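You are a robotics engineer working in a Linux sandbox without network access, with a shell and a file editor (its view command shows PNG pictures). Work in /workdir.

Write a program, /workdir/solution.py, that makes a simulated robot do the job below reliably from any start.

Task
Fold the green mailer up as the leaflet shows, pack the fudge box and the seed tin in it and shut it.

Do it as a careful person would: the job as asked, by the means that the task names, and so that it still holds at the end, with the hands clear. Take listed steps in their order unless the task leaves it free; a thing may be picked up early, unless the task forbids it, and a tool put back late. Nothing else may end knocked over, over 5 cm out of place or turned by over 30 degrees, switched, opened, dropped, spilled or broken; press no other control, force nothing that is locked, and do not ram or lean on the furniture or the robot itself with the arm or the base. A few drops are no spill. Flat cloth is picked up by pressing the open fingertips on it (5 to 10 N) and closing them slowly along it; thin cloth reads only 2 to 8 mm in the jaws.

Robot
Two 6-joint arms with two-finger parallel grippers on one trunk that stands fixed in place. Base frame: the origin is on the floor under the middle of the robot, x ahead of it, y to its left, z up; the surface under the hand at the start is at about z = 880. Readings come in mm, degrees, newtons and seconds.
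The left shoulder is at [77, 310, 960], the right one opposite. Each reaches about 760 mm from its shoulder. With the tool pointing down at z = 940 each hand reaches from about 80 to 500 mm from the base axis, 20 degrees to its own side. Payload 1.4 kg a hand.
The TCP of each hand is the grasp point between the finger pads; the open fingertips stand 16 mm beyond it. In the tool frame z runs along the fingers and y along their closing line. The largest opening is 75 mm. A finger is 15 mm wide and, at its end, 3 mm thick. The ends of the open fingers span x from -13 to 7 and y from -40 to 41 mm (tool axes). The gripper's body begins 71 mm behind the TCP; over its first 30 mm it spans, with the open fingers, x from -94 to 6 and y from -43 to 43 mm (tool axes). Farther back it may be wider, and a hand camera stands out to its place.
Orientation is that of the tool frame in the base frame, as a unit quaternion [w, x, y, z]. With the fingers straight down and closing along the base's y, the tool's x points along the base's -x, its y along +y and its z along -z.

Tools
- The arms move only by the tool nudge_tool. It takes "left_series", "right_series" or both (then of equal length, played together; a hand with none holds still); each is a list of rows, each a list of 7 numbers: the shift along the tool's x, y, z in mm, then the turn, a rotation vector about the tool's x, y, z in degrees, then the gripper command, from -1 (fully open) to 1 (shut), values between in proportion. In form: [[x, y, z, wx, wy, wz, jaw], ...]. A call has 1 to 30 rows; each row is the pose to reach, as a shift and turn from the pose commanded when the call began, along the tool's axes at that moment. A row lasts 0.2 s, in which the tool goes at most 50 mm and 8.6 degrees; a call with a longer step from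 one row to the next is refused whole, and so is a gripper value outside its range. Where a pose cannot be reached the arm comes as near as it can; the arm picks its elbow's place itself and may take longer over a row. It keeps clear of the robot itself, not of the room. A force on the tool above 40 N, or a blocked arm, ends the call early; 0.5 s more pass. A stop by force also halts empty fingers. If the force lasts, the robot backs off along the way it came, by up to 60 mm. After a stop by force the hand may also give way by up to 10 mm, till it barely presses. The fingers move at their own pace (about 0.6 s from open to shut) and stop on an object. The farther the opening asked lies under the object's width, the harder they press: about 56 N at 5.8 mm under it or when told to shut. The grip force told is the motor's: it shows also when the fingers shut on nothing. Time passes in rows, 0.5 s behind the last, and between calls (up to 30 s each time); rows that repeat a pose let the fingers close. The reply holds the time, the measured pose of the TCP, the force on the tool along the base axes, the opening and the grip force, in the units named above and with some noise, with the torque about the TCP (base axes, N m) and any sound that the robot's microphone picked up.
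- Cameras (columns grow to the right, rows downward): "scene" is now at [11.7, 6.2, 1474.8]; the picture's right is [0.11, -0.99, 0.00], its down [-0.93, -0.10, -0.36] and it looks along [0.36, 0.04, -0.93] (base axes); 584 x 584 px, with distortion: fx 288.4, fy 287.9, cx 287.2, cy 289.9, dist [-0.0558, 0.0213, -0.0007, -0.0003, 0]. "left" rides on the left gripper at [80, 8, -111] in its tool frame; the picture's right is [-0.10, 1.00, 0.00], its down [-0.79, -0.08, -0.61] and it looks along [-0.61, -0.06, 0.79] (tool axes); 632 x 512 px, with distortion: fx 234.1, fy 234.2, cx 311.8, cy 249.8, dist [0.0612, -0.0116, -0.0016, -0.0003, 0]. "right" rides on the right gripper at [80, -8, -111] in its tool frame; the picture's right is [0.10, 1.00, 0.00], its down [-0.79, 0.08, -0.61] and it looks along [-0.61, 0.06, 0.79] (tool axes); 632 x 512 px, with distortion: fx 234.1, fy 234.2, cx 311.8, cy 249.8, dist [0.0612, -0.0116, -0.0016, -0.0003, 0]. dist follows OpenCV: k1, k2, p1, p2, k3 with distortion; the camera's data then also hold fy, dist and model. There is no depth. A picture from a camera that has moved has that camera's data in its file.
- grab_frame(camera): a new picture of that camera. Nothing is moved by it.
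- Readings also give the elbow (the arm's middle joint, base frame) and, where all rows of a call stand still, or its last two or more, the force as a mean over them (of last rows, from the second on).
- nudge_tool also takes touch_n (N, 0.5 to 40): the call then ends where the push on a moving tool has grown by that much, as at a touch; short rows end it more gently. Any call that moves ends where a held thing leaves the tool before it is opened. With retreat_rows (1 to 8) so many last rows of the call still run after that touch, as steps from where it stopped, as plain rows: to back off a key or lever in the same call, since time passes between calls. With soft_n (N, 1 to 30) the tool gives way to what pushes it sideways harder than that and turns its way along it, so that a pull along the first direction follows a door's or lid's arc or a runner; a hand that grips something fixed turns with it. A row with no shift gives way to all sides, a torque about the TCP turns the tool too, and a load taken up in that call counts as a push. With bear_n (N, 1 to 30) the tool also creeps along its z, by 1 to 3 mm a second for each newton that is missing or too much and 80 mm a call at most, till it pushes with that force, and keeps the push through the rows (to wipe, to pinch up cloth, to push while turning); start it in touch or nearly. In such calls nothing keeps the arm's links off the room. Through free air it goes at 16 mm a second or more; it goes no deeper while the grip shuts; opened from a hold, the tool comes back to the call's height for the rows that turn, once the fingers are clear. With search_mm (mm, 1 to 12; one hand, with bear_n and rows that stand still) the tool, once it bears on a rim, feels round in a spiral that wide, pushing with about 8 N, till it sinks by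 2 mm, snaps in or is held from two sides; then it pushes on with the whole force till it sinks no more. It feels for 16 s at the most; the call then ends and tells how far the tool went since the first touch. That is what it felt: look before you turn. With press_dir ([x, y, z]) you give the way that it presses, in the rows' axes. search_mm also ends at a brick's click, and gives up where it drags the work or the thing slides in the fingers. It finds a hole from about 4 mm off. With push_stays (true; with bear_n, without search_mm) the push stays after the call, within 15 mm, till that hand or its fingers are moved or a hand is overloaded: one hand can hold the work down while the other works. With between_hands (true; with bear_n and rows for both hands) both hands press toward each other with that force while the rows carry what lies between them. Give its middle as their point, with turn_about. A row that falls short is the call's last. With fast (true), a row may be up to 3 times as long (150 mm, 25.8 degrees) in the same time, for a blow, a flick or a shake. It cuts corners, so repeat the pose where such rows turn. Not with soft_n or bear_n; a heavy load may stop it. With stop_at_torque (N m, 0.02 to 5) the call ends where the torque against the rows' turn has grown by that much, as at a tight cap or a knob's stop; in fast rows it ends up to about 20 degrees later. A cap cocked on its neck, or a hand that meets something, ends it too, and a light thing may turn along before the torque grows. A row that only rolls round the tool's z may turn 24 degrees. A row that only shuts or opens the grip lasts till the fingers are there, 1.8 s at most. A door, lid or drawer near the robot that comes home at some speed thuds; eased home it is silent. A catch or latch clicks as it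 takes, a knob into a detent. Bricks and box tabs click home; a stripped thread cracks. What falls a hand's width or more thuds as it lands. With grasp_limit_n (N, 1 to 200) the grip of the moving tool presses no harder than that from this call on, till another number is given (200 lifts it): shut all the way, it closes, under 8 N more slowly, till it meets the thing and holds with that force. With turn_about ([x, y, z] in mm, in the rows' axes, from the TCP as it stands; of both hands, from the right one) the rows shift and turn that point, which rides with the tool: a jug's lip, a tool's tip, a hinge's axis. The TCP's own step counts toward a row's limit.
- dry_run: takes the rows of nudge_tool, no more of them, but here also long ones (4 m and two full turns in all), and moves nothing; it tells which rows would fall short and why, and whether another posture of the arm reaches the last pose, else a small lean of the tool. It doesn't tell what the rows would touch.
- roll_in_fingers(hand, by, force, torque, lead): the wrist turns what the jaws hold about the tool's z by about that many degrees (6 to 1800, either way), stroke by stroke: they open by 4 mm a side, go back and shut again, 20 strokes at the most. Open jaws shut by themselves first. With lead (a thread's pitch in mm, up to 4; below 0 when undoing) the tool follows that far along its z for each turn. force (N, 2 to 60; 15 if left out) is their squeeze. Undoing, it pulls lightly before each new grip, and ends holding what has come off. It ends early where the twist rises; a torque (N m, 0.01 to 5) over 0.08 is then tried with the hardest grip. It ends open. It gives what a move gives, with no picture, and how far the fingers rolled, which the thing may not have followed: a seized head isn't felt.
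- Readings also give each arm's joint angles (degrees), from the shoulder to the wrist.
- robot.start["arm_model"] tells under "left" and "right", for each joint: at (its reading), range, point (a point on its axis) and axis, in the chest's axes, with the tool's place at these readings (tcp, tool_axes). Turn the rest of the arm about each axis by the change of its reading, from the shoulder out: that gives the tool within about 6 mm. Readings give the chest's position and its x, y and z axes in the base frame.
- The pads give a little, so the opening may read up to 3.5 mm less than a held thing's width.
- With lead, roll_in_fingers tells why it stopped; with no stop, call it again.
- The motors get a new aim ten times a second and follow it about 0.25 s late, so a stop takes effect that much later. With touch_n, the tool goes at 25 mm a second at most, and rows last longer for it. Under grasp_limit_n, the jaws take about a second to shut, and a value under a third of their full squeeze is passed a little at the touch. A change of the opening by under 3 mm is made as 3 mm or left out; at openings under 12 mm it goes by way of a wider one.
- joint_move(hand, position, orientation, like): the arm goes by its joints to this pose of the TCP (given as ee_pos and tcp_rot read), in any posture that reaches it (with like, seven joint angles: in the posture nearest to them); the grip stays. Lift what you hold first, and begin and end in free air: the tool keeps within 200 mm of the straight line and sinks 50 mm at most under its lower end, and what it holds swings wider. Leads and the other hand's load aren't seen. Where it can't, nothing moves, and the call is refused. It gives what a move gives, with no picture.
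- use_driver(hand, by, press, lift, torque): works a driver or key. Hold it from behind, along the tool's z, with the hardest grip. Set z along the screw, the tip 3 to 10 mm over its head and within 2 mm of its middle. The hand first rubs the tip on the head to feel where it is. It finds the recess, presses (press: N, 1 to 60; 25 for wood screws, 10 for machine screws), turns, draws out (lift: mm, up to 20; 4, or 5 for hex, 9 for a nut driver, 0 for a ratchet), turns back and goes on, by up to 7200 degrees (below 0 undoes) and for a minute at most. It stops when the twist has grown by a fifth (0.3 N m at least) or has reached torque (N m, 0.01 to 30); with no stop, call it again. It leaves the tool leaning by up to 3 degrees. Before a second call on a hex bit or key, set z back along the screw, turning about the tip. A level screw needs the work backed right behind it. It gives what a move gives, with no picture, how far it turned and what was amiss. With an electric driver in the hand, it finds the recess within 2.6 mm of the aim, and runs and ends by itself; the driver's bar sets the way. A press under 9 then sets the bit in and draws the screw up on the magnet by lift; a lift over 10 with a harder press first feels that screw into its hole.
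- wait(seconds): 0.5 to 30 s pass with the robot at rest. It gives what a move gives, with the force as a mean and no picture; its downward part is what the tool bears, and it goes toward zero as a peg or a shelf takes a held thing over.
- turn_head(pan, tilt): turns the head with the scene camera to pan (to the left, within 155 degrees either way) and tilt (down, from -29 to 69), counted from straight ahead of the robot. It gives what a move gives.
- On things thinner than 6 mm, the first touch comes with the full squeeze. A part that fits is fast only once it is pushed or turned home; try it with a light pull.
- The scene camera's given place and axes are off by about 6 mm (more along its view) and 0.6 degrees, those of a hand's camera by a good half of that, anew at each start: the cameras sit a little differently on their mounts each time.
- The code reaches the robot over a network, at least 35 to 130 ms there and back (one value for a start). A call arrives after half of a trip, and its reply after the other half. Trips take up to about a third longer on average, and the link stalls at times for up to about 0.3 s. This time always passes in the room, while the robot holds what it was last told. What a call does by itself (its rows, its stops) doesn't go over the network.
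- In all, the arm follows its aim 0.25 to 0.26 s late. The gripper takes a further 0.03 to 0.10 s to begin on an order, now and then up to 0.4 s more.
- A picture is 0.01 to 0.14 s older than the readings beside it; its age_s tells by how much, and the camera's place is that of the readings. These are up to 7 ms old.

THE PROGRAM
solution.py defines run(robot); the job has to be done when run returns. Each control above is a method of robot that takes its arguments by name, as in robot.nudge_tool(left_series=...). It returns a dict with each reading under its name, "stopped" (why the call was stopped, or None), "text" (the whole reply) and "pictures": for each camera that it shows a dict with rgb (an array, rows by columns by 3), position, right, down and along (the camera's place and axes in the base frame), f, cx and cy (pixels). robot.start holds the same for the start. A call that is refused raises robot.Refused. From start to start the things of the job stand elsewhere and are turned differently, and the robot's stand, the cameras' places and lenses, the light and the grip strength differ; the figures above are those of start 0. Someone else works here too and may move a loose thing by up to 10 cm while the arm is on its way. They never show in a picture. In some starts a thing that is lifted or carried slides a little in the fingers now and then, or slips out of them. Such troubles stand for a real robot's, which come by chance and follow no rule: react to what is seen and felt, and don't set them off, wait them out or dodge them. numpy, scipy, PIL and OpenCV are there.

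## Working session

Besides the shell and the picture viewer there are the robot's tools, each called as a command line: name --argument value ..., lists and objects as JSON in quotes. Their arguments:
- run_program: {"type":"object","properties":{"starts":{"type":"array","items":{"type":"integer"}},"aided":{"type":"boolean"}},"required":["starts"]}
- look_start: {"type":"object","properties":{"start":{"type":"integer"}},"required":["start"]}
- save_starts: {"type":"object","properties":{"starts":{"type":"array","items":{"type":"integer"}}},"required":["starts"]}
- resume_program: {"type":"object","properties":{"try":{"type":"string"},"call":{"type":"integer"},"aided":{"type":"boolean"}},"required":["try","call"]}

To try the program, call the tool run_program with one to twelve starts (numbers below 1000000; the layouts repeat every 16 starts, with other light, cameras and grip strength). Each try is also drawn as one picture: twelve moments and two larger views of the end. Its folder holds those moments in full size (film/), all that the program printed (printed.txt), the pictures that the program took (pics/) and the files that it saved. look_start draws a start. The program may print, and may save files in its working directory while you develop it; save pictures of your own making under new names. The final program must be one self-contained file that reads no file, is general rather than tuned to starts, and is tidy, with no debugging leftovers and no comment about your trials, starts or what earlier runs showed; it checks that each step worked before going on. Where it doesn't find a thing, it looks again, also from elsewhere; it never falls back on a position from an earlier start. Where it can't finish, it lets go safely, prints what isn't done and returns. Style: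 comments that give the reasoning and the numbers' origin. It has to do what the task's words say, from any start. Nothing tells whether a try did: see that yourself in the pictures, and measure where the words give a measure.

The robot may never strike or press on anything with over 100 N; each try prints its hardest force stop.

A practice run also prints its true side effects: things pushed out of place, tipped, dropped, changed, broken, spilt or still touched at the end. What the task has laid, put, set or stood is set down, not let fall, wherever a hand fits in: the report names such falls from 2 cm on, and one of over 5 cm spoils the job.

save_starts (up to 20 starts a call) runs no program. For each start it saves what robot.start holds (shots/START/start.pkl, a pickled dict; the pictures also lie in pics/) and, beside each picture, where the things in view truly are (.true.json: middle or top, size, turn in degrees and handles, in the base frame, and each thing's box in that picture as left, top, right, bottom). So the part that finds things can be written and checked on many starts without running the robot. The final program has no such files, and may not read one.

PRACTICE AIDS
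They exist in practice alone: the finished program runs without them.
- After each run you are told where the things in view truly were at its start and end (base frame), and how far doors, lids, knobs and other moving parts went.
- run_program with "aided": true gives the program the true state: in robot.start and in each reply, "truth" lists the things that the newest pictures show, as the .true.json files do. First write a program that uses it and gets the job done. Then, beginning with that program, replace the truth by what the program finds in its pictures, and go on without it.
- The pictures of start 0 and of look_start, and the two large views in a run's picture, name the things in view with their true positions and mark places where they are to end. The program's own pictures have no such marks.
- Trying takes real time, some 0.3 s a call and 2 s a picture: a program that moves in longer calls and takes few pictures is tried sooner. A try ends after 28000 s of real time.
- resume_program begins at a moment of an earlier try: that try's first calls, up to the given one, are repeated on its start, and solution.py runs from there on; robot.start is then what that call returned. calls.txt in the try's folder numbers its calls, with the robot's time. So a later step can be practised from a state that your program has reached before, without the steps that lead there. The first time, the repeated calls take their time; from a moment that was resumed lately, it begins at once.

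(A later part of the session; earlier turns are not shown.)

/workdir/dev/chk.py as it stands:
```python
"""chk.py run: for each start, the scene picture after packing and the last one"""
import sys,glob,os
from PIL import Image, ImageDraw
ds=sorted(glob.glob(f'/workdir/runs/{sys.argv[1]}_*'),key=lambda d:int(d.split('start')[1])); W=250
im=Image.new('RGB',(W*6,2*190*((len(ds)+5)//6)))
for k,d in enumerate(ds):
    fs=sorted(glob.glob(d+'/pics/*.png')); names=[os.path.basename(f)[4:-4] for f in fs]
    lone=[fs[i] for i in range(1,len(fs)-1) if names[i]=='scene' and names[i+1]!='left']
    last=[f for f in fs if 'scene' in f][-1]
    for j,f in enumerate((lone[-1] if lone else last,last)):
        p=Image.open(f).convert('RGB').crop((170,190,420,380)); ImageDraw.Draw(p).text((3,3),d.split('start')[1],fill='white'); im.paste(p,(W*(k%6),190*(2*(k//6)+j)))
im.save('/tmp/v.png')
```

run_program --starts '[312,313,314,315,316,317,318,319]'

```text
start 312: the program ran to its end; ended at 544 s after 375 calls; force stops 0; side effects: none; picture: runs/096_start312/film.png
truly, at the start (base frame, mm): green mailer middle [329.0, 183.0, 741.0], turned -98.0 degrees; fudge box middle [489.0, -236.0, 759.0], turned -169.0 degrees; green mailer inside top [333.0, 183.0, 743.0], turned -98.0 degrees; seed tin middle [475.0, -136.0, 758.0], turned -177.0 degrees; coffee bean beaker middle [340.0, -650.0, 920.0], turned 90.0 degrees; sponge middle [485.0, -555.0, 896.0]; green mailer right outer wall middle [310.0, 43.0, 741.0], turned to 0.0 degrees (shut 90.0, open 0.0); green mailer front wall middle [231.0, 196.0, 741.0], turned to 0.0 degrees (shut 90.0, open 0.0); green mailer right front ear middle [214.0, 62.0, 741.0], turned to -0.0 degrees (shut 90.0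, open 0.0); green mailer back wall middle [427.0, 170.0, 741.0], turned to -0.0 degrees (shut 90.0, open 0.0); green mailer right wall top middle [305.0, 8.0, 741.0], turned to 0.0 degrees (shut 90.0, open 0.0); green mailer right back ear middle [408.0, 36.0, 741.0], turned to 0.0 degrees (shut 90.0, open 0.0); green mailer right inner wall middle [301.0, -27.0, 741.0], turned to 0.0 degrees (shut 90.0, open 0.0); green mailer left outer wall middle [347.0, 323.0, 741.0], turned to 0.0 degrees (shut 90.0, open 0.0); green mailer left front ear middle [250.0, 330.0, 741.0], turned to -0.0 degrees (shut 90.0, open 0.0); green mailer left back ear middle [443.0, 304.0, 741.0], turned to 0.0 degrees (shut 90.0, open 0.0)
truly, at the end (base frame, mm): green mailer middle [375.0, 53.0, 741.0], turned -95.0 degrees; green mailer left wall top middle [385.0, 158.0, 807.0], turned to 81.2 degrees (shut 90.0, open 0.0); green mailer right wall top middle [365.0, -52.0, 807.0], turned to 81.4 degrees (shut 90.0, open 0.0); green mailer left outer wall middle [385.0, 161.0, 774.0], turned to 89.6 degrees (shut 90.0, open 0.0); green mailer left inner wall middle [384.0, 154.0, 776.0], turned to 98.1 degrees (shut 90.0, open 0.0); green mailer right outer wall middle [364.0, -55.0, 774.0], turned to 89.6 degrees (shut 90.0, open 0.0); green mailer right inner wall middle [365.0, -48.0, 775.0], turned to 97.9 degrees (shut 90.0, open 0.0); green mailer right lid wing middle [366.0, -38.0, 780.0], turned to 103.2 degrees (shut 90.0, open 0.0); gift board middle [501.0, -189.0, 744.0], turned 178.0 degrees; green mailer lid middle [375.0, 53.0, 804.0], turned to 90.9 degrees (shut 90.0, open 0.0); green mailer front wall middle [308.0, 59.0, 774.0], turned to 89.2 degrees (shut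 90.0, open 0.0); green mailer tuck flap middle [311.0, 59.0, 773.0], turned to 88.8 degrees (shut 90.0, open 0.0); green mailer back wall middle [440.0, 47.0, 774.0], turned to 91.2 degrees (shut 90.0, open 0.0); sponge middle [485.0, -555.0, 896.0]; green mailer leaflet middle [769.0, 79.0, 873.0], turned -86.0 degrees
truly, parts that move: green mailer right outer wall turns from 90 (shut) to 0 (open) degrees: 0 at the start, 0 to 90.4 on the way, 89.6 at the end; green mailer front wall turns from 90 (shut) to 0 (open) degrees: 0 at the start, 0 to 150.6 on the way, 89.2 at the end; green mailer right front ear turns from 90 (shut) to 0 (open) degrees: -0 at the start, -42.5 to 155.6 on the way, 89.6 at the end; green mailer back wall turns from 90 (shut) to 0 (open) degrees: -0 at the start, -0 to 91.2 on the way, 91.2 at the end; green mailer right wall top turns from 90 (shut) to 0 (open) degrees: 0 at the start, -0.6 to 98.9 on the way, 81.4 at the end; green mailer right back ear turns from 90 (shut) to 0 (open) degrees: 0 at the start, -1.9 to 159.3 on the way, 89.6 at the end; green mailer right inner wall turns from 90 (shut) to 0 (open) degrees: 0 at the start, 0 to 109.8 on the way, 97.9 at the end; green mailer left outer wall turns from 90 (shut) to 0 (open) degrees: 0 at the start, -0.4 to 90.4 on the way, 89.6 at the end

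start 313: the program ran to its end; ended at 13 s after 9 calls; force stops 0; side effects: none; picture: runs/096_start313/film.png
truly, at the start (base frame, mm): green mailer middle [213.0, 495.0, 741.0], turned -12.0 degrees; fudge box middle [468.0, 237.0, 759.0], turned -25.0 degrees; green mailer inside top [214.0, 499.0, 743.0], turned -12.0 degrees; seed tin middle [421.0, 148.0, 758.0], turned -32.0 degrees; green mailer right front ear middle [323.0, 371.0, 741.0], turned to -0.0 degrees (shut 90.0, open 0.0); green mailer front wall middle [192.0, 399.0, 741.0], turned to 0.0 degrees (shut 90.0, open 0.0); green mailer right outer wall middle [350.0, 465.0, 741.0], turned to 0.0 degrees (shut 90.0, open 0.0); green mailer right wall top middle [385.0, 457.0, 741.0], turned to 0.0 degrees (shut 90.0, open 0.0); green mailer right inner wall middle [420.0, 450.0, 741.0], turned to 0.0 degrees (shut 90.0, open 0.0); gift board middle [444.0, 193.0, 744.0], turned -28.0 degrees; green mailer right back ear middle [365.0, 562.0, 741.0], turned to 0.0 degrees (shut 90.0, open 0.0); green mailer back wall middle [234.0, 592.0, 741.0], turned to -0.0 degrees (shut 90.0, open 0.0); green mailer left outer wall middle [75.0, 525.0, 741.0], turned to 0.0 degrees (shut 90.0, open 0.0); green mailer left wall top middle [40.0, 533.0, 741.0], turned to 0.0 degrees (shut 90.0, open 0.0); green mailer right lid wing middle [374.0, 662.0, 741.0], turned to 0.0 degrees (shut 90.0, open 0.0); green mailer left back ear middle [102.0, 620.0, 741.0], turned to 0.0 degrees (shut 90.0, open 0.0)
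truly, at the end (base frame, mm): green mailer middle [213.0, 495.0, 741.0], turned -12.0 degrees; fudge box middle [468.0, 237.0, 759.0], turned -25.0 degrees; green mailer inside top [214.0, 499.0, 743.0], turned -12.0 degrees; seed tin middle [421.0, 148.0, 758.0], turned -32.0 degrees; green mailer right outer wall middle [350.0, 465.0, 741.0], turned to 0.0 degrees (shut 90.0, open 0.0); green mailer right wall top middle [385.0, 457.0, 741.0], turned to 0.0 degrees (shut 90.0, open 0.0); green mailer right back ear middle [365.0, 562.0, 741.0], turned to 0.0 degrees (shut 90.0, open 0.0); green mailer right front ear middle [323.0, 371.0, 741.0], turned to -0.0 degrees (shut 90.0, open 0.0); green mailer right inner wall middle [420.0, 450.0, 741.0], turned to 0.0 degrees (shut 90.0, open 0.0); green mailer back wall middle [234.0, 592.0, 741.0], turned to -0.0 degrees (shut 90.0, open 0.0); green mailer front wall middle [192.0, 399.0, 741.0], turned to 0.0 degrees (shut 90.0, open 0.0); green mailer right lid wing middle [374.0, 662.0, 741.0], turned to 0.0 degrees (shut 90.0, open 0.0); green mailer lid middle [255.0, 687.0, 741.0], turned to 0.0 degrees (shut 90.0, open 0.0); green mailer left outer wall middle [75.0, 525.0, 741.0], turned to 0.0 degrees (shut 90.0, open 0.0); green mailer left back ear middle [102.0, 620.0, 741.0], turned to 0.0 degrees (shut 90.0, open 0.0); green mailer left wall top middle [40.0, 533.0, 741.0], turned to 0.0 degrees (shut 90.0, open 0.0)
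truly, parts that move: green mailer right front ear turns from 90 (shut) to 0 (open) degrees: -0 at the start, -0 to -0 on the way, -0 at the end; green mailer front wall turns from 90 (shut) to 0 (open) degrees: 0 at the start, 0 to 0 on the way, 0 at the end; green mailer right outer wall turns from 90 (shut) to 0 (open) degrees: 0 at the start, 0 to 0 on the way, 0 at the end; green mailer right wall top turns from 90 (shut) to 0 (open) degrees: 0 at the start, 0 to 0 on the way, 0 at the end; green mailer right inner wall turns from 90 (shut) to 0 (open) degrees: 0 at the start, 0 to 0 on the way, 0 at the end; green mailer right back ear turns from 90 (shut) to 0 (open) degrees: 0 at the start, 0 to 0 on the way, 0 at the end; green mailer back wall turns from 90 (shut) to 0 (open) degrees: -0 at the start, -0 to -0 on the way, -0 at the end; green mailer left outer wall turns from 90 (shut) to 0 (open) degrees: 0 at the start, 0 to 0 on the way, 0 at the end
Stopped: the mailer lies out of reach of the right hand. Not done: raise the front wall; lift the lid; raise the back wall; fold the left ears in; fold the right ears in; lock the right side; lock the left side; pack the fudge box; pack the seed tin; fold wings and flap in; shut the lid.

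start 314: the program ran to its end; ended at 526 s after 348 calls; force stops 0; side effects: none; picture: runs/096_start314/film.png
truly, at the start (base frame, mm): green mailer middle [365.0, 118.0, 741.0], turned -105.0 degrees; fudge box middle [465.0, -172.0, 759.0], turned -11.0 degrees; green mailer inside top [369.0, 117.0, 743.0], turned -105.0 degrees; seed tin middle [441.0, -269.0, 758.0], turned -18.0 degrees; green mailer front wall middle [270.0, 143.0, 741.0], turned to 0.0 degrees (shut 90.0, open 0.0); green mailer right outer wall middle [330.0, -18.0, 741.0], turned to 0.0 degrees (shut 90.0, open 0.0); green mailer right front ear middle [237.0, 12.0, 741.0], turned to -0.0 degrees (shut 90.0, open 0.0); coffee bean beaker middle [440.0, -600.0, 920.0], turned 90.0 degrees; green mailer back wall middle [461.0, 93.0, 741.0], turned to -0.0 degrees (shut 90.0, open 0.0); green mailer right wall top middle [320.0, -53.0, 741.0], turned to 0.0 degrees (shut 90.0, open 0.0); green mailer right back ear middle [426.0, -37.0, 741.0], turned to 0.0 degrees (shut 90.0, open 0.0); green mailer left outer wall middle [401.0, 255.0, 741.0], turned to 0.0 degrees (shut 90.0, open 0.0); green mailer left front ear middle [305.0, 273.0, 741.0], turned to -0.0 degrees (shut 90.0, open 0.0); green mailer right inner wall middle [311.0, -87.0, 741.0], turned to 0.0 degrees (shut 90.0, open 0.0); green mailer left wall top middle [410.0, 289.0, 741.0], turned to 0.0 degrees (shut 90.0, open 0.0); green mailer left back ear middle [494.0, 224.0, 741.0], turned to 0.0 degrees (shut 90.0, open 0.0)
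truly, at the end (base frame, mm): green mailer middle [381.0, 49.0, 741.0], turned -95.0 degrees; green mailer left wall top middle [390.0, 154.0, 807.0], turned to 81.3 degrees (shut 90.0, open 0.0); green mailer right wall top middle [373.0, -56.0, 807.0], turned to 81.6 degrees (shut 90.0, open 0.0); green mailer left outer wall middle [390.0, 157.0, 774.0], turned to 89.6 degrees (shut 90.0, open 0.0); green mailer left inner wall middle [390.0, 150.0, 776.0], turned to 98.0 degrees (shut 90.0, open 0.0); green mailer right outer wall middle [373.0, -59.0, 774.0], turned to 89.6 degrees (shut 90.0, open 0.0); green mailer right inner wall middle [373.0, -52.0, 775.0], turned to 97.7 degrees (shut 90.0, open 0.0); green mailer right lid wing middle [374.0, -42.0, 780.0], turned to 103.2 degrees (shut 90.0, open 0.0); gift board middle [462.0, -223.0, 744.0], turned -19.0 degrees; green mailer lid middle [382.0, 49.0, 804.0], turned to 90.9 degrees (shut 90.0, open 0.0); green mailer front wall middle [315.0, 54.0, 774.0], turned to 89.2 degrees (shut 90.0, open 0.0); green mailer tuck flap middle [318.0, 54.0, 773.0], turned to 88.8 degrees (shut 90.0, open 0.0); green mailer back wall middle [447.0, 44.0, 774.0], turned to 91.2 degrees (shut 90.0, open 0.0); sponge middle [585.0, -505.0, 896.0]
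truly, parts that move: green mailer front wall turns from 90 (shut) to 0 (open) degrees: 0 at the start, 0 to 152.3 on the way, 89.2 at the end; green mailer right outer wall turns from 90 (shut) to 0 (open) degrees: 0 at the start, -0.3 to 90.4 on the way, 89.6 at the end; green mailer right front ear turns from 90 (shut) to 0 (open) degrees: -0 at the start, -48.9 to 160 on the way, 89.6 at the end; green mailer back wall turns from 90 (shut) to 0 (open) degrees: -0 at the start, -0 to 91.2 on the way, 91.2 at the end; green mailer right wall top turns from 90 (shut) to 0 (open) degrees: 0 at the start, -0.6 to 99.3 on the way, 81.6 at the end; green mailer right back ear turns from 90 (shut) to 0 (open) degrees: 0 at the start, -1.3 to 162.8 on the way, 89.6 at the end; green mailer left outer wall turns from 90 (shut) to 0 (open) degrees: 0 at the start, 0 to 90.4 on the way, 89.6 at the end; green mailer left front ear turns from 90 (shut) to 0 (open) degrees: -0 at the start, -44.8 to 172 on the way, 89.6 at the end

start 315: the program ran to its end; ended at 530 s after 359 calls; force stops 0; side effects: none; picture: runs/096_start315/film.png
truly, at the start (base frame, mm): green mailer middle [336.0, 166.0, 741.0], turned -106.0 degrees; fudge box middle [569.0, -320.0, 759.0], turned -125.0 degrees; green mailer inside top [340.0, 165.0, 743.0], turned -106.0 degrees; seed tin middle [490.0, -259.0, 758.0], turned -132.0 degrees; coffee bean beaker middle [390.0, -700.0, 920.0], turned 90.0 degrees; green mailer front wall middle [241.0, 193.0, 741.0], turned to 0.0 degrees (shut 90.0, open 0.0); sponge middle [535.0, -605.0, 896.0]; green mailer right outer wall middle [298.0, 30.0, 741.0], turned to 0.0 degrees (shut 90.0, open 0.0); green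 mailer back wall middle [432.0, 139.0, 741.0], turned to -0.0 degrees (shut 90.0, open 0.0); green mailer right front ear middle [205.0, 63.0, 741.0], turned to -0.0 degrees (shut 90.0, open 0.0); green mailer right wall top middle [288.0, -4.0, 741.0], turned to 0.0 degrees (shut 90.0, open 0.0); green mailer right back ear middle [393.0, 9.0, 741.0], turned to 0.0 degrees (shut 90.0, open 0.0); green mailer right inner wall middle [278.0, -38.0, 741.0], turned to 0.0 degrees (shut 90.0, open 0.0); green mailer left outer wall middle [375.0, 302.0, 741.0], turned to 0.0 degrees (shut 90.0, open 0.0); green mailer left front ear middle [279.0, 322.0, 741.0], turned to -0.0 degrees (shut 90.0, open 0.0); green mailer left back ear middle [467.0, 269.0, 741.0], turned to 0.0 degrees (shut 90.0, open 0.0)
truly, at the end (base frame, mm): green mailer middle [373.0, 50.0, 741.0], turned -94.0 degrees; green mailer left wall top middle [381.0, 155.0, 807.0], turned to 80.8 degrees (shut 90.0, open 0.0); green mailer right wall top middle [365.0, -55.0, 807.0], turned to 81.5 degrees (shut 90.0, open 0.0); green mailer left outer wall middle [381.0, 158.0, 774.0], turned to 89.6 degrees (shut 90.0, open 0.0); green mailer left inner wall middle [381.0, 151.0, 776.0], turned to 98.5 degrees (shut 90.0, open 0.0); green mailer right outer wall middle [365.0, -58.0, 774.0], turned to 89.6 degrees (shut 90.0, open 0.0); green mailer right inner wall middle [365.0, -51.0, 775.0], turned to 97.8 degrees (shut 90.0, open 0.0); green mailer right lid wing middle [366.0, -41.0, 780.0], turned to 103.2 degrees (shut 90.0, open 0.0); green mailer lid middle [373.0, 50.0, 804.0], turned to 90.9 degrees (shut 90.0, open 0.0); green mailer front wall middle [306.0, 55.0, 774.0], turned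 to 89.2 degrees (shut 90.0, open 0.0); green mailer tuck flap middle [309.0, 55.0, 773.0], turned to 88.8 degrees (shut 90.0, open 0.0); gift board middle [530.0, -289.0, 744.0], turned -128.0 degrees; green mailer back wall middle [439.0, 45.0, 774.0], turned to 91.2 degrees (shut 90.0, open 0.0)
truly, parts that move: green mailer front wall turns from 90 (shut) to 0 (open) degrees: 0 at the start, 0 to 151.1 on the way, 89.2 at the end; green mailer right outer wall turns from 90 (shut) to 0 (open) degrees: 0 at the start, -0.1 to 90.4 on the way, 89.6 at the end; green mailer back wall turns from 90 (shut) to 0 (open) degrees: -0 at the start, -0 to 91.2 on the way, 91.2 at the end; green mailer right front ear turns from 90 (shut) to 0 (open) degrees: -0 at the start, -44.7 to 155.9 on the way, 89.6 at the end; green mailer right wall top turns from 90 (shut) to 0 (open) degrees: 0 at the start, -0.5 to 99.2 on the way, 81.5 at the end; green mailer right back ear turns from 90 (shut) to 0 (open) degrees: 0 at the start, -1.3 to 156.3 on the way, 89.6 at the end; green mailer right inner wall turns from 90 (shut) to 0 (open) degrees: 0 at the start, 0 to 109.5 on the way, 97.8 at the end; green mailer left outer wall turns from 90 (shut) to 0 (open) degrees: 0 at the start, 0 to 90.4 on the way, 89.6 at the end
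pack the seed tin: a finger has come down on the seed tin

start 316: the program ran to its end; ended at 523 s after 345 calls; force stops 0; side effects: none; picture: runs/096_start316/film.png
truly, at the start (base frame, mm): green mailer middle [440.0, 82.0, 741.0], turned -68.0 degrees; fudge box middle [514.0, -257.0, 759.0], turned -104.0 degrees; green mailer inside top [444.0, 84.0, 743.0], turned -68.0 degrees; seed tin middle [419.0, -227.0, 758.0], turned -111.0 degrees; coffee bean beaker middle [390.0, -650.0, 920.0], turned 90.0 degrees; green mailer left front ear middle [299.0, 171.0, 741.0], turned to -0.0 degrees (shut 90.0, open 0.0); green mailer front wall middle [348.0, 46.0, 741.0], turned to 0.0 degrees (shut 90.0, open 0.0); sponge middle [535.0, -555.0, 896.0]; green mailer left outer wall middle [387.0, 213.0, 741.0], turned to 0.0 degrees (shut 90.0, open 0.0); green mailer left wall top middle [374.0, 246.0, 741.0], turned to 0.0 degrees (shut 90.0, open 0.0); green mailer left inner wall middle [361.0, 279.0, 741.0], turned to 0.0 degrees (shut 90.0, open 0.0); green mailer left back ear middle [480.0, 244.0, 741.0], turned to 0.0 degrees (shut 90.0, open 0.0); green mailer back wall middle [532.0, 119.0, 741.0], turned to -0.0 degrees (shut 90.0, open 0.0); green mailer right front ear middle [399.0, -79.0, 741.0], turned to -0.0 degrees (shut 90.0, open 0.0); green mailer right outer wall middle [492.0, -48.0, 741.0], turned to 0.0 degrees (shut 90.0, open 0.0); green mailer right wall top middle [506.0, -82.0, 741.0], turned to 0.0 degrees (shut 90.0, open 0.0)
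truly, at the end (base frame, mm): green mailer middle [377.0, 54.0, 741.0], turned -93.0 degrees; green mailer left wall top middle [383.0, 159.0, 807.0], turned to 80.6 degrees (shut 90.0, open 0.0); green mailer right wall top middle [371.0, -51.0, 807.0], turned to 81.8 degrees (shut 90.0, open 0.0); green mailer left outer wall middle [383.0, 162.0, 774.0], turned to 89.7 degrees (shut 90.0, open 0.0); green mailer left inner wall middle [383.0, 155.0, 776.0], turned to 98.7 degrees (shut 90.0, open 0.0); green mailer right outer wall middle [371.0, -54.0, 774.0], turned to 89.6 degrees (shut 90.0, open 0.0); green mailer right inner wall middle [372.0, -47.0, 775.0], turned to 97.5 degrees (shut 90.0, open 0.0); green mailer right lid wing middle [372.0, -37.0, 780.0], turned to 103.2 degrees (shut 90.0, open 0.0); gift board middle [467.0, -242.0, 744.0], turned -107.0 degrees; green mailer lid middle [378.0, 54.0, 804.0], turned to 90.9 degrees (shut 90.0, open 0.0); green mailer front wall middle [310.0, 58.0, 774.0], turned to 89.2 degrees (shut 90.0, open 0.0); green mailer tuck flap middle [313.0, 58.0, 773.0], turned to 88.8 degrees (shut 90.0, open 0.0); green mailer back wall middle [443.0, 50.0, 774.0], turned to 91.2 degrees (shut 90.0, open 0.0); sponge middle [535.0, -555.0, 896.0]
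truly, parts that move: green mailer left front ear turns from 90 (shut) to 0 (open) degrees: -0 at the start, -43.3 to 172 on the way, 89.6 at the end; green mailer front wall turns from 90 (shut) to 0 (open) degrees: 0 at the start, 0 to 150.8 on the way, 89.2 at the end; green mailer left outer wall turns from 90 (shut) to 0 (open) degrees: 0 at the start, 0 to 90.4 on the way, 89.7 at the end; green mailer left wall top turns from 90 (shut) to 0 (open) degrees: 0 at the start, 0 to 98.2 on the way, 80.6 at the end; green mailer left inner wall turns from 90 (shut) to 0 (open) degrees: 0 at the start, 0 to 110.1 on the way, 98.7 at the end; green mailer left back ear turns from 90 (shut) to 0 (open) degrees: 0 at the start, -1.3 to 161.4 on the way, 89.6 at the end; green mailer back wall turns from 90 (shut) to 0 (open) degrees: -0 at the start, -0 to 91.2 on the way, 91.2 at the end; green mailer right front ear turns from 90 (shut) to 0 (open) degrees: -0 at the start, -38 to 156.1 on the way, 89.6 at the end

start 317: the program ran to its end; ended at 536 s after 346 calls; force stops 0; side effects: none; picture: runs/096_start317/film.png
truly, at the start (base frame, mm): green mailer middle [466.0, 216.0, 741.0], turned -88.0 degrees; fudge box middle [380.0, -174.0, 759.0], turned 16.0 degrees; green mailer inside top [470.0, 217.0, 743.0], turned -88.0 degrees; seed tin middle [402.0, -271.0, 758.0], turned 9.0 degrees; gift board middle [391.0, -222.0, 744.0], turned 13.0 degrees; green mailer left front ear middle [363.0, 347.0, 741.0], turned to -0.0 degrees (shut 90.0, open 0.0); green mailer right inner wall middle [474.0, 4.0, 741.0], turned to 0.0 degrees (shut 90.0, open 0.0); green mailer right front ear middle [373.0, 78.0, 741.0], turned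 to -0.0 degrees (shut 90.0, open 0.0); green mailer left inner wall middle [458.0, 428.0, 741.0], turned to 0.0 degrees (shut 90.0, open 0.0); green mailer right wall top middle [473.0, 40.0, 741.0], turned to 0.0 degrees (shut 90.0, open 0.0); green mailer left wall top middle [459.0, 393.0, 741.0], turned to 0.0 degrees (shut 90.0, open 0.0); green mailer right outer wall middle [471.0, 75.0, 741.0], turned to 0.0 degrees (shut 90.0, open 0.0); green mailer left outer wall middle [460.0, 357.0, 741.0], turned to 0.0 degrees (shut 90.0, open 0.0); green mailer front wall middle [367.0, 213.0, 741.0], turned to 0.0 degrees (shut 90.0, open 0.0); green mailer right back ear middle [569.0, 85.0, 741.0], turned to 0.0 degrees (shut 90.0, open 0.0); green mailer left back ear middle [558.0, 355.0, 741.0], turned to 0.0 degrees (shut 90.0, open 0.0)
truly, at the end (base frame, mm): green mailer middle [376.0, 54.0, 741.0], turned -96.0 degrees; green mailer left wall top middle [387.0, 159.0, 807.0], turned to 80.7 degrees (shut 90.0, open 0.0); green mailer right wall top middle [365.0, -51.0, 807.0], turned to 82.3 degrees (shut 90.0, open 0.0); green mailer left outer wall middle [387.0, 162.0, 774.0], turned to 89.6 degrees (shut 90.0, open 0.0); green mailer left inner wall middle [386.0, 155.0, 776.0], turned to 98.6 degrees (shut 90.0, open 0.0); green mailer right outer wall middle [364.0, -54.0, 774.0], turned to 89.6 degrees (shut 90.0, open 0.0); gift board middle [391.0, -222.0, 744.0], turned 13.0 degrees; green mailer right inner wall middle [365.0, -47.0, 775.0], turned to 97.1 degrees (shut 90.0, open 0.0); green mailer right lid wing middle [366.0, -37.0, 780.0], turned to 103.2 degrees (shut 90.0, open 0.0); green mailer lid middle [376.0, 54.0, 804.0],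 turned to 90.9 degrees (shut 90.0, open 0.0); green mailer front wall middle [309.0, 61.0, 774.0], turned to 89.2 degrees (shut 90.0, open 0.0); green mailer tuck flap middle [312.0, 61.0, 773.0], turned to 88.7 degrees (shut 90.0, open 0.0); green mailer back wall middle [441.0, 47.0, 774.0], turned to 91.1 degrees (shut 90.0, open 0.0); sponge middle [585.0, -505.0, 896.0]
truly, parts that move: green mailer left front ear turns from 90 (shut) to 0 (open) degrees: -0 at the start, -57.8 to 172 on the way, 89.6 at the end; green mailer right inner wall turns from 90 (shut) to 0 (open) degrees: 0 at the start, 0 to 110 on the way, 97.1 at the end; green mailer right front ear turns from 90 (shut) to 0 (open) degrees: -0 at the start, -57.8 to 156.2 on the way, 89.6 at the end; green mailer left inner wall turns from 90 (shut) to 0 (open) degrees: 0 at the start, 0 to 110.2 on the way, 98.6 at the end; green mailer right wall top turns from 90 (shut) to 0 (open) degrees: 0 at the start, -0.6 to 99.2 on the way, 82.3 at the end; green mailer left wall top turns from 90 (shut) to 0 (open) degrees: 0 at the start, 0 to 98.9 on the way, 80.7 at the end; green mailer right outer wall turns from 90 (shut) to 0 (open) degrees: 0 at the start, 0 to 90.4 on the way, 89.6 at the end; green mailer left outer wall turns from 90 (shut) to 0 (open) degrees: 0 at the start, 0 to 90.4 on the way, 89.6 at the end

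start 318: the program ran to its end; ended at 539 s after 342 calls; force stops 0; side effects: none; picture: runs/096_start318/film.png
truly, at the start (base frame, mm): green mailer middle [367.0, 2.0, 741.0], turned -93.0 degrees; fudge box middle [516.0, -264.0, 759.0], turned 18.0 degrees; green mailer inside top [371.0, 1.0, 743.0], turned -93.0 degrees; seed tin middle [542.0, -361.0, 758.0], turned 11.0 degrees; green mailer front wall middle [268.0, 7.0, 741.0], turned to 0.0 degrees (shut 90.0, open 0.0); green mailer left front ear middle [277.0, 142.0, 741.0], turned to -0.0 degrees (shut 90.0, open 0.0); green mailer left outer wall middle [375.0, 142.0, 741.0], turned to 0.0 degrees (shut 90.0, open 0.0); green mailer right front ear middle [262.0, -127.0, 741.0], turned to -0.0 degrees (shut 90.0, open 0.0); green mailer left wall top middle [377.0, 178.0, 741.0], turned to 0.0 degrees (shut 90.0, open 0.0); green mailer right outer wall middle [359.0, -139.0, 741.0], turned to 0.0 degrees (shut 90.0, open 0.0); green mailer back wall middle [466.0, -4.0, 741.0], turned to -0.0 degrees (shut 90.0, open 0.0); green mailer left inner wall middle [379.0, 213.0, 741.0], turned to 0.0 degrees (shut 90.0, open 0.0); green mailer right wall top middle [357.0, -175.0, 741.0], turned to 0.0 degrees (shut 90.0, open 0.0); green mailer left back ear middle [472.0, 131.0, 741.0], turned to 0.0 degrees (shut 90.0, open 0.0); coffee bean beaker middle [440.0, -700.0, 920.0], turned 90.0 degrees; green mailer right back ear middle [457.0, -139.0, 741.0], turned to 0.0 degrees (shut 90.0, open 0.0)
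truly, at the end (base frame, mm): green mailer middle [376.0, 51.0, 741.0], turned -96.0 degrees; green mailer left wall top middle [386.0, 156.0, 807.0], turned to 80.6 degrees (shut 90.0, open 0.0); green mailer right wall top middle [365.0, -53.0, 807.0], turned to 81.6 degrees (shut 90.0, open 0.0); green mailer left outer wall middle [387.0, 159.0, 774.0], turned to 89.7 degrees (shut 90.0, open 0.0); green mailer left inner wall middle [386.0, 152.0, 776.0], turned to 98.7 degrees (shut 90.0, open 0.0); green mailer right outer wall middle [365.0, -56.0, 774.0], turned to 89.6 degrees (shut 90.0, open 0.0); green mailer right inner wall middle [366.0, -49.0, 775.0], turned to 97.7 degrees (shut 90.0, open 0.0); green mailer right lid wing middle [366.0, -39.0, 780.0], turned to 103.2 degrees (shut 90.0, open 0.0); green mailer lid middle [376.0, 51.0, 804.0], turned to 90.9 degrees (shut 90.0, open 0.0); green mailer front wall middle [309.0, 58.0, 774.0], turned to 89.2 degrees (shut 90.0, open 0.0); green mailer tuck flap middle [312.0, 58.0, 773.0], turned to 88.8 degrees (shut 90.0, open 0.0); green mailer back wall middle [441.0, 45.0, 774.0], turned to 91.2 degrees (shut 90.0, open 0.0); gift board middle [529.0, -312.0, 744.0], turned 15.0 degrees
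truly, parts that move: green mailer front wall turns from 90 (shut) to 0 (open) degrees: 0 at the start, 0 to 154.8 on the way, 89.2 at the end; green mailer left front ear turns from 90 (shut) to 0 (open) degrees: -0 at the start, -57.6 to 172 on the way, 89.6 at the end; green mailer left outer wall turns from 90 (shut) to 0 (open) degrees: 0 at the start, -0.5 to 90.4 on the way, 89.7 at the end; green mailer right front ear turns from 90 (shut) to 0 (open) degrees: -0 at the start, -57.6 to 156.9 on the way, 89.6 at the end; green mailer left wall top turns from 90 (shut) to 0 (open) degrees: 0 at the start, 0 to 99 on the way, 80.6 at the end; green mailer right outer wall turns from 90 (shut) to 0 (open) degrees: 0 at the start, -0.1 to 91 on the way, 89.6 at the end; green mailer back wall turns from 90 (shut) to 0 (open) degrees: -0 at the start, -0 to 91.2 on the way, 91.2 at the end; green mailer left inner wall turns from 90 (shut) to 0 (open) degrees: 0 at the start, 0 to 109 on the way, 98.7 at the end

start 319: the program ran to its end; ended at 512 s after 344 calls; force stops 0; side effects: none; picture: runs/096_start319/film.png
truly, at the start (base frame, mm): green mailer middle [346.0, 95.0, 741.0], turned -83.0 degrees; fudge box middle [601.0, -256.0, 759.0], turned -129.0 degrees; green mailer inside top [350.0, 96.0, 743.0], turned -83.0 degrees; seed tin middle [527.0, -189.0, 758.0], turned -136.0 degrees; coffee bean beaker middle [440.0, -600.0, 920.0], turned 90.0 degrees; green mailer front wall middle [248.0, 83.0, 741.0], turned to 0.0 degrees (shut 90.0, open 0.0); green mailer left outer wall middle [329.0, 235.0, 741.0], turned to 0.0 degrees (shut 90.0, open 0.0); green mailer left front ear middle [232.0, 217.0, 741.0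], turned to -0.0 degrees (shut 90.0, open 0.0); green mailer back wall middle [444.0, 107.0, 741.0], turned to -0.0 degrees (shut 90.0, open 0.0); green mailer left wall top middle [324.0, 271.0, 741.0], turned to 0.0 degrees (shut 90.0, open 0.0); green mailer left back ear middle [426.0, 241.0, 741.0], turned to 0.0 degrees (shut 90.0, open 0.0); green mailer left inner wall middle [320.0, 306.0, 741.0], turned to 0.0 degrees (shut 90.0, open 0.0); sponge middle [585.0, -505.0, 896.0]; green mailer right outer wall middle [363.0, -45.0, 741.0], turned to 0.0 degrees (shut 90.0, open 0.0); green mailer right front ear middle [265.0, -51.0, 741.0], turned to -0.0 degrees (shut 90.0, open 0.0); green mailer right back ear middle [459.0, -27.0, 741.0], turned to 0.0 degrees (shut 90.0, open 0.0)
truly, at the end (base frame, mm): green mailer middle [376.0, 52.0, 741.0], turned -95.0 degrees; green mailer left wall top middle [386.0, 156.0, 807.0], turned to 80.6 degrees (shut 90.0, open 0.0); green mailer right wall top middle [367.0, -53.0, 807.0], turned to 81.6 degrees (shut 90.0, open 0.0); green mailer left outer wall middle [387.0, 160.0, 774.0], turned to 89.7 degrees (shut 90.0, open 0.0); green mailer right outer wall middle [366.0, -57.0, 774.0], turned to 89.6 degrees (shut 90.0, open 0.0); green mailer left inner wall middle [386.0, 152.0, 776.0], turned to 98.7 degrees (shut 90.0, open 0.0); green mailer right inner wall middle [367.0, -49.0, 775.0], turned to 97.7 degrees (shut 90.0, open 0.0); green mailer right lid wing middle [368.0, -39.0, 780.0], turned to 103.2 degrees (shut 90.0, open 0.0); green mailer lid middle [377.0, 51.0, 804.0], turned to 90.9 degrees (shut 90.0, open 0.0); gift board middle [564.0, -223.0, 744.0], turned -132.0 degrees; green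 mailer front wall middle [310.0, 58.0, 774.0], turned to 89.2 degrees (shut 90.0, open 0.0); green mailer tuck flap middle [313.0, 57.0, 773.0], turned to 88.8 degrees (shut 90.0, open 0.0); green mailer back wall middle [442.0, 45.0, 774.0], turned to 91.2 degrees (shut 90.0, open 0.0); sponge middle [585.0, -505.0, 896.0]
truly, parts that move: green mailer front wall turns from 90 (shut) to 0 (open) degrees: 0 at the start, 0 to 151.2 on the way, 89.2 at the end; green mailer left outer wall turns from 90 (shut) to 0 (open) degrees: 0 at the start, -0.1 to 90.4 on the way, 89.7 at the end; green mailer left front ear turns from 90 (shut) to 0 (open) degrees: -0 at the start, -45 to 172 on the way, 89.6 at the end; green mailer back wall turns from 90 (shut) to 0 (open) degrees: -0 at the start, -0 to 91.2 on the way, 91.2 at the end; green mailer left wall top turns from 90 (shut) to 0 (open) degrees: 0 at the start, 0 to 98.5 on the way, 80.6 at the end; green mailer left back ear turns from 90 (shut) to 0 (open) degrees: 0 at the start, -1.2 to 155.4 on the way, 89.6 at the end; green mailer left inner wall turns from 90 (shut) to 0 (open) degrees: 0 at the start, 0 to 109.7 on the way, 98.7 at the end; green mailer right outer wall turns from 90 (shut) to 0 (open) degrees: 0 at the start, 0 to 91.1 on the way, 89.6 at the end
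```

```bash
cd /workdir/dev; cmp old/cand_096.py ../solution.py && echo same; export OMP_NUM_THREADS=1 OPENBLAS_NUM_THREADS=1; python3 chk.py 096
```

```text
same
```

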